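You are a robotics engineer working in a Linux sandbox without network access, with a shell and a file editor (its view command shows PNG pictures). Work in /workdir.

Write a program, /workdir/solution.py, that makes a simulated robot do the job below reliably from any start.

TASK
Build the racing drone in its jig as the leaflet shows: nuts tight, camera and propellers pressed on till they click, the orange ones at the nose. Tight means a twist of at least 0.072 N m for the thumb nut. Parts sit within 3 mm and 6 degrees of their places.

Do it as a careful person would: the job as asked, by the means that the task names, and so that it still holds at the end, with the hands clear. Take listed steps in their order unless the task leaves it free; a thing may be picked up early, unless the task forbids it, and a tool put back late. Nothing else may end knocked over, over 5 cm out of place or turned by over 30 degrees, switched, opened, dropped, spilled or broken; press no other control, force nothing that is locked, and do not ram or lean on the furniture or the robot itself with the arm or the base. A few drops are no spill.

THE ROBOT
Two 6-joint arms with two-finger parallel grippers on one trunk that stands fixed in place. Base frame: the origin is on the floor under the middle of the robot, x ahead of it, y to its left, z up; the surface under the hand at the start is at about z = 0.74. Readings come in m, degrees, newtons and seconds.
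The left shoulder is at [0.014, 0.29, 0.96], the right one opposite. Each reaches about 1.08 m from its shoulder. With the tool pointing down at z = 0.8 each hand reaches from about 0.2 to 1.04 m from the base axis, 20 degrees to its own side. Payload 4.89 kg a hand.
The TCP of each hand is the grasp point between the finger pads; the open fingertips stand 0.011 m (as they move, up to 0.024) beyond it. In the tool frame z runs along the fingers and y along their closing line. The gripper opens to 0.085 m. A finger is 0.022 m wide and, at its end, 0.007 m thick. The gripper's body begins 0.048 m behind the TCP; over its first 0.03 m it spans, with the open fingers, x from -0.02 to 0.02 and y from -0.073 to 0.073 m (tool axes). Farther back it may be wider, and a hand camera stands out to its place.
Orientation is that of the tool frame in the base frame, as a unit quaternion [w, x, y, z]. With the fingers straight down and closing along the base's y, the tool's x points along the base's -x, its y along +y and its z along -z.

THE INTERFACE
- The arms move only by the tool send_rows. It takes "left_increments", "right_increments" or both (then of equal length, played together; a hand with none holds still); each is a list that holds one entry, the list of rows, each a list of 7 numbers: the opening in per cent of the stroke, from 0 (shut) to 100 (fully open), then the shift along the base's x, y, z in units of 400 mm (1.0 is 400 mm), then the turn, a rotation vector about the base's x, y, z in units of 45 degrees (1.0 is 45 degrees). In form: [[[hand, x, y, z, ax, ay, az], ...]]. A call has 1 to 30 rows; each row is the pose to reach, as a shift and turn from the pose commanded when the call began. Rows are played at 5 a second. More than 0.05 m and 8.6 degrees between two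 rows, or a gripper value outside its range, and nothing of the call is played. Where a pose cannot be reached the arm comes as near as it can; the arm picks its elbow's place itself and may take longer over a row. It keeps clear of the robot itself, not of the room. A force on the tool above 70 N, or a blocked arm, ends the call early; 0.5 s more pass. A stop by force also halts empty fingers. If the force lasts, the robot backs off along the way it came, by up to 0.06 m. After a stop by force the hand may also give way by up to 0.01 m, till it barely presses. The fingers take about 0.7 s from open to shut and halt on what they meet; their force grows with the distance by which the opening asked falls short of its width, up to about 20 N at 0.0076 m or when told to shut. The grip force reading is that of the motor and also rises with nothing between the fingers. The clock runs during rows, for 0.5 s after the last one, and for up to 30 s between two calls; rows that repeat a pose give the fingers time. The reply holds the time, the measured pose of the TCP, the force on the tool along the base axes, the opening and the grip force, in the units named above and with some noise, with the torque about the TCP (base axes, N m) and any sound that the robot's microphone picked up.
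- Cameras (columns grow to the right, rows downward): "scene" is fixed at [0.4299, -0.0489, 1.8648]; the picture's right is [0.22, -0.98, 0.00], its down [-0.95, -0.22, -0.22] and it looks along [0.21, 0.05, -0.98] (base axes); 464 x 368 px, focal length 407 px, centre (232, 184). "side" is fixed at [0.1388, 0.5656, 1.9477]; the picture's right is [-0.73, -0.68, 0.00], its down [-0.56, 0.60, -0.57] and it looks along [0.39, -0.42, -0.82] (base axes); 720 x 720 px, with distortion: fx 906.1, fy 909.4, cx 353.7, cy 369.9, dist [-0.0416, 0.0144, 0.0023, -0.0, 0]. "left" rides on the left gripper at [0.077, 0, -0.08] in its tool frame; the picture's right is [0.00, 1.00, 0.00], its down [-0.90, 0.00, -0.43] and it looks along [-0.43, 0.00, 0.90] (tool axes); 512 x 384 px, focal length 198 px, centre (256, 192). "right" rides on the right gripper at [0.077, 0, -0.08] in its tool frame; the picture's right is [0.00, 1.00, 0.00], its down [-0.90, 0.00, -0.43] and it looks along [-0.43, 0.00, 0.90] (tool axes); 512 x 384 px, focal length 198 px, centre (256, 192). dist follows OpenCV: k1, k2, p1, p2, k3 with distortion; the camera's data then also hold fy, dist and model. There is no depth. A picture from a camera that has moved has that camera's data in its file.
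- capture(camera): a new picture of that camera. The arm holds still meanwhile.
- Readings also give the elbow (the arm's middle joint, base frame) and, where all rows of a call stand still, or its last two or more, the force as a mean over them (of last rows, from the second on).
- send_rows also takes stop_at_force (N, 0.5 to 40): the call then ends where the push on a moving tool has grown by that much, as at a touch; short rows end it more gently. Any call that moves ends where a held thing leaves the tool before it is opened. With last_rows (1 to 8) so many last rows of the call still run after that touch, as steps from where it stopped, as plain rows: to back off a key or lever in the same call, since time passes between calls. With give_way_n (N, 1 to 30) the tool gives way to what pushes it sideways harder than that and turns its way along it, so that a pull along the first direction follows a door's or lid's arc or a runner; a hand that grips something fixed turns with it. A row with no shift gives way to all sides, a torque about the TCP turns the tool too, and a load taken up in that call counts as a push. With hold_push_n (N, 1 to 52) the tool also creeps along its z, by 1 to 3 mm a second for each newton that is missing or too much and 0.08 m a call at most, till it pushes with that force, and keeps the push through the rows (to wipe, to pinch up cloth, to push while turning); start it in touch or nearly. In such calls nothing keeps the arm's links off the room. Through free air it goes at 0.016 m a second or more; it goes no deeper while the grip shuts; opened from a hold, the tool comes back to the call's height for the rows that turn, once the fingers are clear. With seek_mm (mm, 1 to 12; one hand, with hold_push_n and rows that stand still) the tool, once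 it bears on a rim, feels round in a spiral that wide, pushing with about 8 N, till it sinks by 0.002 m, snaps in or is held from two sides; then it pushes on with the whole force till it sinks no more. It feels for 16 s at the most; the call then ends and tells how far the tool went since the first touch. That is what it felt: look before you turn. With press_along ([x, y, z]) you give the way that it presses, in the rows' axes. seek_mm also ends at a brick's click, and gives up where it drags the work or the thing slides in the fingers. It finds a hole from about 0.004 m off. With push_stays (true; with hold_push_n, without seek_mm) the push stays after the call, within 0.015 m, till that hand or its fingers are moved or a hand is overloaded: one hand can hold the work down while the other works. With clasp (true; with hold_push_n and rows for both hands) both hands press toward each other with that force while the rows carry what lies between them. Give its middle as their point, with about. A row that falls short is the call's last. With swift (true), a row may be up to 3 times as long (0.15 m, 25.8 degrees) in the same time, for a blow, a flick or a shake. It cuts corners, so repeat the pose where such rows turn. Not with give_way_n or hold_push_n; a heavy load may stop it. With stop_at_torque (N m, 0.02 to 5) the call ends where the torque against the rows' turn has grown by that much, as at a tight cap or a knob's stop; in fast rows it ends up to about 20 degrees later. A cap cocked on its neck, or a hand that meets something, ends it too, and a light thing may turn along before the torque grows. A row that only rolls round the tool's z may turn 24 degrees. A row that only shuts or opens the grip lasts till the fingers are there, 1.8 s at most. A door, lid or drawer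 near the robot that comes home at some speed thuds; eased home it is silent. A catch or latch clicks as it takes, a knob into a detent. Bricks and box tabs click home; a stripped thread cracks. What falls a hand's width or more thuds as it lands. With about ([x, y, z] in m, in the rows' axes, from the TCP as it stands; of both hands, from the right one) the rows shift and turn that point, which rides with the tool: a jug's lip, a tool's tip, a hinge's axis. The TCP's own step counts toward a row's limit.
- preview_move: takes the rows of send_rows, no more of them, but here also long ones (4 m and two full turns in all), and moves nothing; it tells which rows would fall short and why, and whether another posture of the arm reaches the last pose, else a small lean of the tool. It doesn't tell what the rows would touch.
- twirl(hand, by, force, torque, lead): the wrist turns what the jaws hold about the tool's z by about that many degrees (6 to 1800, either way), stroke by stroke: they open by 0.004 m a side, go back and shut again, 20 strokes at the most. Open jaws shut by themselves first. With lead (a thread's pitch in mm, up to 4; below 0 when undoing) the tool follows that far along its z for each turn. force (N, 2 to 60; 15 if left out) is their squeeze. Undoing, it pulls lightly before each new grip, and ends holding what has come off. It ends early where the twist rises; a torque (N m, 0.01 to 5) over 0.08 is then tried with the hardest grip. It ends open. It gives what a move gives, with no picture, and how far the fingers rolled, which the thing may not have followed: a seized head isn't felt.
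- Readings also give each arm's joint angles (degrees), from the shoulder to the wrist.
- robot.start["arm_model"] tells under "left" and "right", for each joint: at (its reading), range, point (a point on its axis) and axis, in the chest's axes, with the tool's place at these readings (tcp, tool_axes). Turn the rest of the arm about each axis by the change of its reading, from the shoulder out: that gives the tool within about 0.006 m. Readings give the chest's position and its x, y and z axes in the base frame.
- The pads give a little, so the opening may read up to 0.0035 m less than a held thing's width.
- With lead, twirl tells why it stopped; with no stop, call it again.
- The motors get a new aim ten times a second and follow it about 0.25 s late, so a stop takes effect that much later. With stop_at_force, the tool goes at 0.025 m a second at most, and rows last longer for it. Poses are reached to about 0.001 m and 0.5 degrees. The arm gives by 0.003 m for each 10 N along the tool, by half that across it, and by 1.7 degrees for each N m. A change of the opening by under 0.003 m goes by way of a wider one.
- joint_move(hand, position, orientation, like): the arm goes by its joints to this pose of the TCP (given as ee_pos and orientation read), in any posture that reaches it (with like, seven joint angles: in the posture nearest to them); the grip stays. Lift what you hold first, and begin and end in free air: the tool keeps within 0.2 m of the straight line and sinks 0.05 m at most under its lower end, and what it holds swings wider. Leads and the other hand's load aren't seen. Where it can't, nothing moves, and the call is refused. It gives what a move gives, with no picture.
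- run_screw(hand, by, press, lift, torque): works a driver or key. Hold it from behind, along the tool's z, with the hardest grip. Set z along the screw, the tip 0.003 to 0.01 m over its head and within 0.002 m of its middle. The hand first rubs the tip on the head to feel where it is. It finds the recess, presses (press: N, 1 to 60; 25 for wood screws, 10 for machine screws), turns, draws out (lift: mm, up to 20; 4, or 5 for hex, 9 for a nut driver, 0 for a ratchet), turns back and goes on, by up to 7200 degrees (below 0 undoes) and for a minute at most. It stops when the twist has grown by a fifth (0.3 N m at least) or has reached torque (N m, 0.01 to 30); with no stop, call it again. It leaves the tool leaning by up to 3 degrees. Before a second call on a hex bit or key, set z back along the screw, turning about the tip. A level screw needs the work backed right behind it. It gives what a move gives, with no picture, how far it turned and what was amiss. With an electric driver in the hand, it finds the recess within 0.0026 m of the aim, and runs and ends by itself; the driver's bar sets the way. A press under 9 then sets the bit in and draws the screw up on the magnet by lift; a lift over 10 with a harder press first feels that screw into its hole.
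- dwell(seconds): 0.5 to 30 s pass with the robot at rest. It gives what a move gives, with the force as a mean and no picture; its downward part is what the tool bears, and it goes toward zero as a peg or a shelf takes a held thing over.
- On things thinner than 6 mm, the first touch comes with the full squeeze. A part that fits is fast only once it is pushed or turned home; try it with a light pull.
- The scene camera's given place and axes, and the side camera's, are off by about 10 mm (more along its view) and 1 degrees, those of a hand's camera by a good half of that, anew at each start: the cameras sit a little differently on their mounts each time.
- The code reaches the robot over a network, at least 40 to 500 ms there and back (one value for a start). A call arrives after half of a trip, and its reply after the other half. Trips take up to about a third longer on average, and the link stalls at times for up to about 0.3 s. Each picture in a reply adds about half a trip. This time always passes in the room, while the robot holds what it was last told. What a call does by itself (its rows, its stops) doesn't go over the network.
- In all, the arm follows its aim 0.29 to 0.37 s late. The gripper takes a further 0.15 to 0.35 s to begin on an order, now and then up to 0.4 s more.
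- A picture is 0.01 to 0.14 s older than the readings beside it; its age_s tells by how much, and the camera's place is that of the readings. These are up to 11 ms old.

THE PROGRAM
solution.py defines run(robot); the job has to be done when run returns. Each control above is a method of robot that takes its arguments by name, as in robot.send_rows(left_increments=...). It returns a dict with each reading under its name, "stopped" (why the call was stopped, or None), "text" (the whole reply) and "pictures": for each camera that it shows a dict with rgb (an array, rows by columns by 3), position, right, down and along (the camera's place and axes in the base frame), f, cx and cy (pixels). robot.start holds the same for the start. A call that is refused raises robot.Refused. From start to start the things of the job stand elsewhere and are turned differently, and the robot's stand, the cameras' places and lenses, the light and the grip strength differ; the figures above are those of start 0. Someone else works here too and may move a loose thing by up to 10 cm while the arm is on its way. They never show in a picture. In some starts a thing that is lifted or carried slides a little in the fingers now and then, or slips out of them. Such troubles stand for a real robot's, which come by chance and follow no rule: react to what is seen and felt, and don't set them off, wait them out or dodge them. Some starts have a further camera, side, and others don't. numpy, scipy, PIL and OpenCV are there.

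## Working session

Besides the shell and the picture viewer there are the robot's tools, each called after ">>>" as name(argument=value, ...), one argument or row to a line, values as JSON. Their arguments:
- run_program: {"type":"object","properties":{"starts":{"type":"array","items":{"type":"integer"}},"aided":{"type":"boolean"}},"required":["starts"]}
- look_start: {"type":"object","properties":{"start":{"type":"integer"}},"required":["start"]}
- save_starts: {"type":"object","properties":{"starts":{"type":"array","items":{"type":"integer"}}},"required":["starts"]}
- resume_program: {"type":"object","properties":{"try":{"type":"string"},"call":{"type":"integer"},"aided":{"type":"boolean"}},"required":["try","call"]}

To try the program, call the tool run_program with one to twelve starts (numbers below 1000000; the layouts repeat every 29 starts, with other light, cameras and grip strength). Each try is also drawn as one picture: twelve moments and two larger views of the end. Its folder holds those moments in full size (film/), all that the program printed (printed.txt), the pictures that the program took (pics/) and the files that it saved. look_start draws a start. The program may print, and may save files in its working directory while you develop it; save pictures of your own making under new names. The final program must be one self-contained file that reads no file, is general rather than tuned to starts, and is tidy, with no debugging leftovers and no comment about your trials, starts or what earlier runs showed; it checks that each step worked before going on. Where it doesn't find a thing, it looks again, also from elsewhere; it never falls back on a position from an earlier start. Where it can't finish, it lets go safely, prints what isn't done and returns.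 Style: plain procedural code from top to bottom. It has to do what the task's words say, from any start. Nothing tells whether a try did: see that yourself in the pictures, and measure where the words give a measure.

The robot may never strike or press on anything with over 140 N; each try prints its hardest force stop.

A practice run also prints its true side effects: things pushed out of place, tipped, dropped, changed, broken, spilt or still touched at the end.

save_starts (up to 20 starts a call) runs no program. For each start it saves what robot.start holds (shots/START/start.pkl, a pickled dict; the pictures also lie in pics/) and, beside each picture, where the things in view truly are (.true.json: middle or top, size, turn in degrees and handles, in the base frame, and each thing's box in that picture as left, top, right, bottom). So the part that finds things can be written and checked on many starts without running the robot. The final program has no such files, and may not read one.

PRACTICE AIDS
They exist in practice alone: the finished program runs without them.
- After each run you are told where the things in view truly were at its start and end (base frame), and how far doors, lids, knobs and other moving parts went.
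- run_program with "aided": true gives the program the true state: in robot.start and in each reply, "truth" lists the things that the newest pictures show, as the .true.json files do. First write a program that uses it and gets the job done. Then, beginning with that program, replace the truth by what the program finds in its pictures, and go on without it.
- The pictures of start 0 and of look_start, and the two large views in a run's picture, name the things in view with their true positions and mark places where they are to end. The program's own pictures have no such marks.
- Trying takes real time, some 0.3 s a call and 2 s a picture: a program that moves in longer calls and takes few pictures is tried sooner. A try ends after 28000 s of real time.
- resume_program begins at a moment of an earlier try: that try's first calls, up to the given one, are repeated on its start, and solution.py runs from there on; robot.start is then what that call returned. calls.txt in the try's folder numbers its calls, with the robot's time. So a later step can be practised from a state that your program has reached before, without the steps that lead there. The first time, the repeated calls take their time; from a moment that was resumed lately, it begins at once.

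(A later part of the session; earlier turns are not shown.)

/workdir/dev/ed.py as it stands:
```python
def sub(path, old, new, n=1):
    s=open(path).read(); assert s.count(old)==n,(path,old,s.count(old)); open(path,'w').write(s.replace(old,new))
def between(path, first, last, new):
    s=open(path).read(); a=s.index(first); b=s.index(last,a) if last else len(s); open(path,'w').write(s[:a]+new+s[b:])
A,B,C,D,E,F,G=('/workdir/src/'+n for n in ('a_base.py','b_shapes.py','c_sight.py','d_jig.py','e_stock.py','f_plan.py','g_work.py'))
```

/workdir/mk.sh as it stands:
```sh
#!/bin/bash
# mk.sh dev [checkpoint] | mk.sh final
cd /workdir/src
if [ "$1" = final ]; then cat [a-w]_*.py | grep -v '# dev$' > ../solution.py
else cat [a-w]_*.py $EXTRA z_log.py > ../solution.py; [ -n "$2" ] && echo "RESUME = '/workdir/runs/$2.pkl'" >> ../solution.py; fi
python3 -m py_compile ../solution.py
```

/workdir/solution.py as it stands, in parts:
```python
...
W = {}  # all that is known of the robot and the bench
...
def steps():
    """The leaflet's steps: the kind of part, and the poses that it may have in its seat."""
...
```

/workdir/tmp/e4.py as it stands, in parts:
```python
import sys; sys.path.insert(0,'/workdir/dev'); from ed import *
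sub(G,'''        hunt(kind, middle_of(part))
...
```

```bash
cd /workdir && sed -n 1340,1871p solution.py
```

```text
    if len(pictures) == 1:
        frames, spread = [turned(before, middle, (0, 0, yaw)) for yaw in ALL_ROUND], 10
    else:
        sight = middle - lens_at(pictures[0])[:3, 3]
        frames, spread = [pose(sight * rise / sight[2]) @ before for rise in (0, -9, -6, -3, 3, 6, 9, 12)], 0
    ways = [likeness(pictures[-1], shape, frame, spread) for frame in frames]
    part["frame"] = best_of((score + 0.1 * (number == 0), frame) for number, (score, frame) in enumerate(ways))[1]
    reconsider(pictures, measure(pictures, part))
    there = part["score"] > 0.3 * max(0.5, *(share_shown(picture, part) for picture in pictures))
    if not there:
        W["loose"] = without(W["loose"], part)
        take_stock(pictures[-1:])
    return there and length(middle_of(part) - middle) < 15 and apart(before, part["frame"])[1] < 20


def inspect(part):
    """Measures a part anew, from two places close by. Tells whether it lies as it was thought to."""
    pictures, same = [], True
    for pitches in ((0, 15, 30), (30, 45)):
        if picture := view(middle_of(part), 170, pitches=pitches):
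            pictures.append(picture)
            same &= examine(pictures, part)
    return same


def track_down(kind, place, guess=None):
    """Seeks a part that may lie anyhow near a place, from three sides, and lists it instead of a guess.
    Tells whether it found one."""
    views = [view(np.append(place[:2], W["table"] + 20), 220, range(yaw - 45, yaw + 46, 15), (15, 30))
             for yaw in (0, 120, -120)]
    pictures, listed = list(filter(None, views)), W["loose"]
    W["loose"] = without(listed, guess)
    part = locate(pictures, kind, place) if len(pictures) > 1 else {"score": 0}
    if part["score"] > 0.27:
        W["loose"].append({**(guess or {}), **part})
    elif guess and not guess.get("awkward"):
        W["loose"] = listed
    return part["score"] > 0.27


def hunt(kind, *nears):
    """Looks over the bench for one more part of a kind, first round some places. Tells whether it found one."""
    places, listed, tried = CELLS[::45, ::55][W["bare"][::45, ::55]], list(W["loose"]), []
    for place in [*nears, *places[length(places - nears[0][:2]).argsort()]]:
        if not (picture := view(np.append(place[:2], W["table"]), 280)):
            continue
        take_stock([picture])
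        found = without(of_kind(W["loose"], kind), *listed)
        for part in found if W["dropped"] else []:
            track_down(kind, middle_of(part), part)
        if found:
            return True
        for spot in strays_in(picture, kind)[:2] + [place] * (place is nears[0] and W["dropped"]):
            if all(length((spot - other)[:2]) > 25 for other in tried):
                tried.append(spot)
                if track_down(kind, spot):
                    return True
    return False


def drawn_back(move, height):
    """The pose at a height over a grip from which the fingers point at it, or else the one right above it."""
    grip = move["part"]["frame"] @ move["hold"]
    back = grip @ pose((0, 0, height / grip[2, 2]))
    return back if cost_of_pose(move["hand"], back, move["width"], move["part"])[0] < 100 else raised(grip, height)


def beside(hand, tool, width, far):
    """A free pose to the near or the far side of another, for a second view of what lies under it."""
    sides = [tool @ pose((0, shift, 0)) for shift in (80, -80)]
    sides.sort(key=lambda side: apart(side, W["aim"][hand])[0], reverse=far)
    return next((side for side in sides if reachable(hand, side)
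                 and not struck_by(apply(raised(side, -4), hand_points(width)), 11, None)), tool)


def reach_down(hand, grip, tolerance, wary=False):
    """Lowers the open fingers round a part, if wary by feel all the way. Tells whether they got there."""
    above = pose(16 * (UP - grip[2, 1] * grip[:3, 1])) @ grip
    if not wary:
        glide(hand, above, rest=0)
    touched = glide(hand, *[above] * wary, grip, step=4, stop_at_force=4)["stopped"]
    return not (touched and W["tool"][hand][2, 3] > grip[2, 3] + 1.5) and settle(hand, grip, tolerance) < 2


def approach(move, attempt):
    """Looks at a part from two places on the way to its grip. Tells whether it lies as it was thought to."""
    part, hand, width = move["part"], move["hand"], move["width"]
    if not is_upright(part) and not inspect(part):
        return False
    above = overhead(drawn_back(move, 50), hand_points(width))
    travel(hand, beside(hand, above, width, attempt % 3 == 2), width + OPENING)
    pictures = [look(hand)]
    take_stock(pictures)
    if not examine(pictures, part):
        return False
    travel(hand, drawn_back(move, 26))
    pictures.append(look(hand))
    return examine(pictures, part)


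def pick_up(move, attempt):
    """Grips a part and lifts it. Tells whether the hand holds it."""
    part, hand, width, hold = move["part"], move["hand"], move["width"], move["hold"]
    awkward = bool(part.get("awkward"))
    if awkward:
        travel(hand, overhead(raised(part["frame"] @ hold, 30), hand_points(width)), width + OPENING)
    elif not approach(move, attempt):
        return False
    draw_relief()
    grip = part["frame"] @ hold
    if cost_of_pose(hand, grip, width, part)[0] > 100:
        return False
    if reach_down(hand, grip, 0.9, awkward):
        squeeze(hand, 0)
        if (0.55 * width if move["rough"] else width - 3) < W["gap"][hand] < width + 3 + CLOSER * move["rough"]:
            slip = (inverse(grip) @ W["tool"][hand])[:3, 3]
            load = {**part, "hold": hold @ pose(slip * (1, 0, 1)), "width": W["gap"][hand]}
            W["load"][hand], W["loose"] = load, without(W["loose"], part)
            load["seen"] = seen_in_hand(hand, inverse(load["hold"]))[0]
            glide(hand, raised(W["aim"][hand], 50 if awkward else 10), step=5, rest=0)
            return still_holds(hand)
    part.setdefault("failures", []).append(hold)
    withdraw(hand, width)
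    track_down(part["kind"], middle_of(part), part)
    return False


def drag_out(drag):
    """Draws a part along under the shut fingertips, with a light touch, and finds it again."""
    part, hand, tool = drag["part"], drag["hand"], drag["tool"]
    part["drags"] = [*part.get("drags", []), drag["way"]]
    above = overhead(raised(tool, 10), hand_points(SHUT))
    if travel(hand, above, 0) and settle(hand, above, 0.9) < 2:
        touched = lower(hand, [(tool[2, 3] + 5, 4), (tool[2, 3] - 7, 1)], 2.5)
        if touched and W["tool"][hand][2, 3] < tool[2, 3] + 4:
            way = line(hand, W["aim"][hand], pose(drag["shift"]) @ W["aim"][hand], 2.5)
            play(hand, [W["aim"][hand]] * 4 + way, hold_push_n=3, give_way_n=6, press_along=[0, 0, -1])
        glide(hand, raised(W["aim"][hand], 50), step=10, rest=0)
    track_down(part["kind"], middle_of(part) + drag["shift"], part)


def seen_in_hand(hand, before):
    """The load's pose in the tool's frame as a new picture shows it, and how many pixels that is from another pose."""
    picture, shape = look(hand), SHAPES[W["load"][hand]["kind"]]
    tool = tool_at(picture)
    frame, _, met = fit([picture], shape, tool @ before, (2, 0.5, 2, 1, 4, 4), tool @ PINCH, spans=(7, 5, 3, 2, 2))
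    points = edges_of(picture, shape, frame, lens_at(picture), 2)[0]
    shifts = length(pixels_of(picture, apply(frame, points)) - pixels_of(picture, apply(tool @ before, points)))
    return inverse(tool) @ frame, shifts.mean() if met > 0.2 and len(shifts) else np.inf


def has_slid(hand):
    """Whether the load no longer sits in the fingers as it was gripped."""
    return seen_in_hand(hand, W["load"][hand]["seen"])[1] > 1.8


def has_load(hand):
    return abs(W["gap"][hand] - W["load"][hand]["width"]) <= 3


def still_holds(hand):
    """Whether a hand has its load. If it has lost it, the part is sought."""
    if has_load(hand):
        return True
    load, W["load"][hand], W["dropped"] = W["load"][hand], None, True
    squeeze(hand, 30)
    hunt(load["kind"], apply(W["tool"][hand], PINCH[:3, 3]), middle_of(load))
    return False


# ---------------------------------------------------------------- putting a part down or on

def withdraw(hand, width):
    """Opens the fingers from a width and lifts them clear."""
    squeeze(hand, width + OPENING)
    glide(hand, raised(W["aim"][hand], 10), raised(W["aim"][hand], 40), step=15)


def let_go(hand, frame):
    """Lets go of the load. Gives the part as it should now stand."""
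    load, W["load"][hand] = W["load"][hand], None
    withdraw(hand, load["width"])
    return {"kind": load["kind"], "frame": frame, "score": SURE}


def put_down(hand, goal, rest):
    """Lets go of the load on the table, at a pose from which it comes to rest at another one."""
    tool = goal @ W["load"][hand]["hold"]
    travel(hand, raised(tool, 18))
    if still_holds(hand):
        lower(hand, [(tool[2, 3] + 6, 3), (tool[2, 3] - 6, 1.5)], 2.5)
        W["loose"].append(let_go(hand, rest))


def set_aside(hand):
    """Stands the load on the handiest free spot, or else where it was taken from."""
    load = W["load"][hand]
    draw_relief()
    spots = free_spots({"kind": load["kind"], "frame": W["tool"][hand] @ inverse(load["hold"])})
    goals = [spot @ tipped(load["kind"], 0, 0) for spot in sum(spots, [])]
    costs = [cost_of_pose(hand, goal @ load["hold"], round(load["width"]), None)[0]
             + cost_of_going(hand, goal @ load["hold"]) for goal in goals]
    goal = goals[np.argmin(costs)] if np.isfinite(costs).any() else load["frame"]
    put_down(hand, goal, goal)


SEATING = {  # heights over the seat: where a part meets its stud or socket, where that guides it, and where it rests
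    "arm": (48, 20, 0), "speed controller": (24, 19, 0), "flight controller": (15, 10, 0), "camera": (7.5, 4, 0),
    "standoff": (42, 33, 0), "top plate": (12, 7, 0), "nut": (8.5, 6.5, 3.3),
    **dict.fromkeys(PROPELLERS, (9, 4, 0)),
}
STROKE = 320  # how far the wrist turns a nut at one go


def slip_on(hand, goal):
    """Lowers the load over its studs or into its socket, feeling for them where it bears on a rim.
    Tells whether it has gone onto them."""
    (entry, guided, rest), level = SEATING[W["load"][hand]["kind"]], goal[2, 3]
    miss = settle(hand, raised(goal, entry + 4), 0.4 if entry < 10 else 0.7)
    if miss > 4 or not has_load(hand):
        return False
    touched = lower(hand, [(level + entry - 3, 1), (level + rest + 3, 3), (level + rest - 4, 1)])
    height = W["tool"][hand][2, 3] - level
    for _ in range(3):
        if height < rest + 1.6 or not has_load(hand):
            break
        play(hand, [W["aim"][hand]] * 3, hold_push_n=6, seek_mm=3, press_along=[0, 0, -1])
        before, height = height, W["tool"][hand][2, 3] - level
        if height > before - 1.5:
            break
    return touched and has_load(hand) and rest - 2.5 < height < guided


def clicks(kind):
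    return kind == "camera" or kind in PROPELLERS


def press_home(hand):
    """Presses the load down, harder each time, until it clicks. Tells whether it did."""
    for force in (10, 18, 26):
        if "snap" not in W["heard"] and "click" not in W["heard"]:
            lower(hand, [(W["tool"][hand][2, 3] - 5 - force / 3, 1)], force)
    return "snap" in W["heard"] or "click" in W["heard"]


def run_down(hand, strokes):
    """Turns a nut down its stud with a light grip, for some strokes or until it resists. The tool sinks faster than
    the nut, lest the thread lift the frame. Tells whether the nut is between the fingers."""
    for _ in range(strokes):
        start = W["aim"][hand]
        back = 160 - posture(hand, start)["pan"] * SIDE[hand] - unwound_yaw(hand, start)
        rows = [[gap / 0.85, 0, 0, yaw / STROKE / 400, 0, 0, yaw / 45]
                for gap, first, last in ((20, 0, back), (10.5, back, back - STROKE))
                for yaw in np.linspace(first, last, int(abs(last - first) / 23.9) + 2).tolist()]
        W["aim"][hand] = raised(turned(start, start[:3, 3], (0, 0, back - STROKE)), back / STROKE - 1)
        W["grip"][hand] = rows[-1][0]
        reply = note(W["robot"].send_rows(**{hand + "_increments": [rows]}, stop_at_torque=0.05))
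        if reply["stopped"] or reply[hand + "_torque"][2] > 0.08 or W["gap"][hand] < 12:
            break
    return W["gap"][hand] > 12


def start_nut(hand, goal):
    """Screws a nut on, to within a turn of tight. Tells whether the fingers turned it."""
    squeeze(hand, 20)
    glide(hand, hand_pose(raised(goal, 1.3)[:3, 3], yaw_and_lean(W["aim"][hand])[0]), rest=1)
    return run_down(hand, 6)


def shows(picture, part):
    """Whether a picture shows a part where it should be."""
    shape = SHAPES[part["kind"]]
    frame, _, met = fit([picture], shape, part["frame"], (2, 2, 0, 0, 0, 3))
    return max(likeness(picture, shape, frame)[0], met - 0.4) > 0.19 and apart(frame, part["frame"])[0] < 5


def sits(hand, part):
    """Whether a part is seen in its seat, from where the hand is or else from farther up."""
    if shows(look(hand), part):
        return True
    picture = view(middle_of(part), 190)
    return picture is not None and shows(picture, part)


def put_on(hand, seat, wary):
    """Puts the load in its seat. Tells whether the part is there. If not, it is a loose part again."""
    kind, goal = W["load"][hand]["kind"], seat @ W["load"][hand]["hold"]
    hover = raised(goal, SEATING[kind][0] + 9)
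    travel(hand, hover)
    if not still_holds(hand):
        return False
    W["heard"] = ""
    if (wary and has_slid(hand)) or not slip_on(hand, goal):
        if still_holds(hand):
            glide(hand, raised(W["aim"][hand], hover[2, 3] - W["aim"][hand][2, 3]), step=3, rest=0)
            set_aside(hand)
        return False
    fast = start_nut(hand, goal) if kind == "nut" else not clicks(kind) or press_home(hand)
    part = let_go(hand, seat)
    if not sits(hand, part) and not (clicks(kind) and fast):
        W["dropped"] = True
        if hunt(kind, middle_of(part)) or not fast:
            return False
        W["faults"].append(f"the {kind} was felt, but not seen, in its seat")
    if kind == "nut" and not fast:
        W["loose"].append({**part, "frame": raised(seat, SEATING[kind][2])})
        return False
    if not fast:
        W["faults"].append(f"the {kind} did not click")
    W["built"].append(part)
    return True


# ---------------------------------------------------------------- straight arms and tight nuts

MOTORS = [flat(0, 0, 0, yaw) @ flat(125, 0, 49.8) for yaw in (45, -45, 135, -135)]
TIGHT = 0.12  # N m


def motor_in(picture, seat):
    """The pose of the motor that a picture shows at or near a seat, bare or under its propeller; or None."""
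    if picture is None:
        return None
    shape = next((SHAPES[part["kind"]] for part in W["built"] if apart(part["frame"], seat)[0] < 12), WINDINGS)
    frame, _, met = fit([picture], shape, seat, (3, 3, 0, 0, 0, 2 * (shape is not WINDINGS)), spans=(8, 6, 4, 3, 2, 2))
    return frame if met > 0.5 else None


def look_at_drone():
    """The poses of the frame, which has some play in the jig, and of the motors, whose arms have some on the frame."""
    picture = view(apply(W["jig"], (0, 0, 50)), 212, yaw_of(W["jig"]) + np.arange(0, 360, 90), (12,))
    frame, _, met = fit([picture], NUTS, W["jig"], (3, 3, 0, 0, 0, 3)) if picture else (None, None, 0)
    return frame if met > 0.4 else W["jig"], [motor_in(picture, W["jig"] @ seat) for seat in MOTORS]


def straddle(grips, width):
    """Brings the handiest hand's open fingers round a part of the drone. Gives that hand, or None."""
    draw_relief()
    options = [(hand, grip) for hand, grip in product(HANDS, grips) if reachable(hand, grip)
               and not struck_by(apply(raised(grip, 16), hand_points(width)), 6, None)]
    for hand, grip in sorted(options, key=lambda option: cost_of_going(*option))[:2]:
        travel(hand, raised(grip, 20), width + OPENING)
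        if reach_down(hand, grip, 0.5):
            return hand
        withdraw(hand, width)
    return None


def centre_motor(seat):
    """Shifts a motor to a place by shutting the fingers lightly round it there."""
    if hand := straddle([seat @ hold_at(0, 28, -13, yaw, 0) for yaw in (0, 180)], 37):
        squeeze(hand, 27.5)
        withdraw(hand, 37)


def straighten_arms():
    """Centres each motor that is off its place on the frame. Gives the frame's pose."""
    frame, motors = look_at_drone()
    for number, place in enumerate(MOTORS):
        if motors[number] is None or abs((inverse(frame @ place) @ motors[number])[1, 3]) > 1.3:
            centre_motor(frame @ place)
            frame, motors = look_at_drone()
    return frame


def centre_drone():
    """Turns the clamped drone to the middle of its play in the jig, by the motor that is farthest off.
    Gives how far a motor is then off its place at most."""
    for tries_left in (3, 2, 1, 0):
        seen = [(W["jig"] @ place, motor) for place, motor in zip(MOTORS, look_at_drone()[1]) if motor is not None]
        offsets = np.array([(inverse(seat) @ motor)[1, 3] for seat, motor in seen])
        if np.abs(offsets).max(initial=0) < 1.8 or not tries_left:
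            break
        worst = np.abs(offsets).argmax()
        centre_motor(seen[worst][0] @ flat(0, offsets[worst] - (offsets.min() + offsets.max()) / 2, 0))
    return np.abs(offsets).max(initial=0)


def tighten(seat):
    """Twists a nut tight. Tells whether the twist rose as far as it should."""
    hand, tight = straddle([raised(seat, 1.3) @ hold_at(0, 15, 2.5, yaw, 0) for yaw in ALL_ROUND], 15), False
    if hand and run_down(hand, 8):
        for _ in range(3):
            reply = note(W["robot"].twirl(hand=hand, by=720, force=15, torque=TIGHT, lead=0.5))
            W["aim"][hand] = W["tool"][hand]
            if reply["stopped"]:
                tight = "torque" in reply["stopped"]
                break
    if hand:
        withdraw(hand, 15)
    return tight


def clamp_frame():
    """Tightens the nuts crosswise. The first two fix the arms, so these are set straight before each of them."""
    for number, (x, y) in enumerate(CORNERS[::2] + CORNERS[1::2]):
        frame = straighten_arms() if number < 2 else look_at_drone()[0]
        if not any(tighten(frame @ flat(34 * x, 34 * y, 63.7)) for _ in range(2)):
            W["faults"].append("a nut is not tight")
    centre_drone()


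# ---------------------------------------------------------------- the job

def steps():
    """The leaflet's steps: the kind of part, and the poses that it may have in its seat."""
    jig = W["jig"]
    return ([("arm", [jig @ flat(0, 0, 24.7, yaw)]) for yaw in (-45, 45, -135, 135)]
            + [("speed controller", [jig @ flat(0, 0, 30.3)]), ("flight controller", [jig @ flat(0, 0, 39.5)]),
               ("camera", [jig @ flat(-50.8, 0, 24.8)])]
            + [("standoff", [jig @ flat(34 * x, 34 * y, 30.2, yaw) for yaw in ALL_ROUND]) for x, y in CORNERS]
            + [("top plate", [jig @ flat(0, 0, 60.5, yaw) for yaw in (0, 180)])]
            + [("nut", [jig @ flat(34 * x, 34 * y, 63.7, yaw) for yaw in ALL_ROUND]) for x, y in CORNERS]
            + [("teal propeller" if motor[0, 3] > 0 else "orange propeller",
                [jig @ motor @ flat(0, 0, 0, yaw) for yaw in (0, 180)]) for motor in MOTORS])


def on_motor(seats):
    """A propeller's seats, shifted to where a close look shows its motor."""
    motor = motor_in(view(seats[0][:3, 3], 150), seats[0])
    return seats if motor is None else [pose((motor - seats[0])[:3, 3]) @ seat for seat in seats]


def next_move(kind, seats):
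    """The move that seats a part of a kind, or else one that makes way for it; and whether it is the former."""
    draw_relief()
    parts = of_kind(W["loose"], kind)
    move = best_move(parts, seats)
    final = move is not None
    for part in sorted(parts, key=lambda part: len(part.get("failures", []))):
        move = move or move_aside(part, seats)
    for depth in range(3 * (move is not None)):
        part = move["part"]
        others = move["in the way"] + crowding(part, part["frame"], 2, 10) + crowding(part, move["goal"], 5, 0)
        if not depth:
            others += [other for other in without(W["loose"], part) if floor_under(middle_of(other)) > W["table"]]
        clearing = next(filter(None, map(move_aside, others)), None)
        if clearing:
            move, final = clearing, False
    return move, final


def has_landed(kind, seats):
    """Whether a part that was let go of early has found its seat by itself. It then counts as built."""
    for part, seat in product(of_kind(W["loose"], kind), seats):
        seated = {"kind": kind, "frame": seat, "score": SURE}
        if length(middle_of(part) - middle_of(seated)) < 2.5 and apart(part["frame"], seat)[1] < 9:
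            W["loose"] = without(W["loose"], part)
            W["built"].append(seated)
            return True
    return False


def next_drag():
    """A drag for a part that has fallen where the fingers do not get round it, or None."""
    draw_relief()
    stuck = [part for part in W["loose"] if part.get("awkward") and len(part.get("drags", [])) < 4
             and (len(part.get("failures", [])) > 2 + len(part.get("drags", [])) or not move_aside(part))]
    return next(filter(None, map(best_drag, stuck)), None)


def install(kind, seats):
    """Brings a part of a kind to its seat. Tells whether it is there."""
    near, misses = W["jig"][:3, 3], 0
    for attempt in range(18):
        if not clicks(kind) and has_landed(kind, seats):
            return True
        if drag := next_drag():
            drag_out(drag)
            continue
        move, final = next_move(kind, on_motor(seats) if kind in PROPELLERS else seats)
        if move is None:
            for part in of_kind(W["loose"], kind):
                track_down(kind, middle_of(part), part)
            if next_move(kind, seats)[0] or hunt(kind, near):
                continue
            return False
        hand, near = move["hand"], middle_of(move["part"])
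        if not pick_up(move, attempt):
            continue
        if not final:
            put_down(hand, move["goal"], move["rest"])
        elif put_on(hand, move["goal"], misses % 3 < 2):
            return True
        near, misses = W["tool"][hand][:3, 3], misses + final
    return False


def prepare():
    """Finds the jig, sights in both cameras and takes stock of the bench."""
    if not find_jig():
        return False
    round_jig, over_bench = [], []
    for hand in HANDS:
        round_jig += sight_in(hand)
        over_bench += survey(hand)
        park(hand)
    take_stock(over_bench)
    map_bench(over_bench + round_jig)
    return len(W["sighted"]) == 2


def build():
    """Goes through the leaflet's steps, as far as it can."""
    for kind, seats in steps()[len(W["built"]):]:
        if not install(kind, seats):
            break
        if kind == "nut" and len(of_kind(W["built"], kind)) == len(CORNERS):
            clamp_frame()
    else:
        if centre_drone() > 3:
            W["faults"].append("an arm sits askew")
    left = [kind for kind, _ in steps()[len(W["built"]):]]
    W["faults"] += [f"{left.count(kind)} x {kind} not put on" for kind in dict.fromkeys(left)]


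def run(robot):
    begin(robot)
    try:
        if prepare():
            build()
        else:
            W["faults"].append("nothing is built, as the jig could not be found and measured")
    except robot.Refused as refusal:
        W["faults"].append(f"all after the first {len(W['built'])} parts, as a move was refused: {refusal}")
    for hand in HANDS:
        W["aim"][hand] = W["tool"][hand]
        if W["load"][hand]:
            set_aside(hand)
    for hand in HANDS:
        park(hand)
    print("Not done: " + "; ".join(W["faults"]) if W["faults"] else "The drone is built.")
```

```bash
cd /workdir && python3 - <<'E'
import sys
sys.path.insert(0,'/workdir/dev')
from ed import *
sub(G,'''    for kind, seats in steps()[len(W["built"]):]:
        if not install''','''    for kind, seats in steps():
        if not install''')
E
./mk.sh final && grep -n "for kind, seats in steps" solution.py && grep -nE "open\(|pickle|import os|time\.|truth|imwrite|\.save" solution.py; cp -r src tmp/src_031; cp solution.py tmp/solution_031.py; md5sum solution.py
```

```text
1844:    for kind, seats in steps()[len(W["built"]):]:
353a739238d9c228806ddfc4b869a9b0  solution.py
Traceback (most recent call last):
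  File "<stdin>", line 4, in <module>
  File "/workdir/dev/ed.py", line 2, in sub
    s=open(path).read(); assert s.count(old)==n,(path,old,s.count(old)); open(path,'w').write(s.replace(old,new))
                                ^^^^^^^^^^^^^^^
AssertionError: ('/workdir/src/g_work.py', '    for kind, seats in steps()[len(W["built"]):]:\n        if not install', 0)
```

```bash
cd /workdir && grep -n -A4 "for kind, seats in steps" src/g_work.py && sed -i 's/    for kind, seats in steps()\[len(W\["built"\]):\]:/    for kind, seats in steps():/' src/g_work.py && ./mk.sh final && grep -n -B3 -A12 "for kind, seats in steps" solution.py; rm -rf tmp/src_031; cp -r src tmp/src_031; cp solution.py tmp/solution_031.py; md5sum solution.py
```

```text
576:    for kind, seats in steps()[len(W["built"]):]:
577-        checkpoint()  # dev
578-        if not install(kind, seats):
579-            if skip(kind, seats):  # dev
580-                continue  # dev
1841-
1842-def build():
1843-    """Goes through the leaflet's steps, as far as it can."""
1844:    for kind, seats in steps():
1845-        if not install(kind, seats):
1846-            break
1847-        if kind == "nut" and len(of_kind(W["built"], kind)) == len(CORNERS):
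1848-            clamp_frame()
1849-    else:
1850-        if centre_drone() > 3:
1851-            W["faults"].append("an arm sits askew")
1852-    left = [kind for kind, _ in steps()[len(W["built"]):]]
1853-    W["faults"] += [f"{left.count(kind)} x {kind} not put on" for kind in dict.fromkeys(left)]
1854-
1855-
1856-def run(robot):
622313584de4ddfc8a1ccbe4be6eb8ed  solution.py
```

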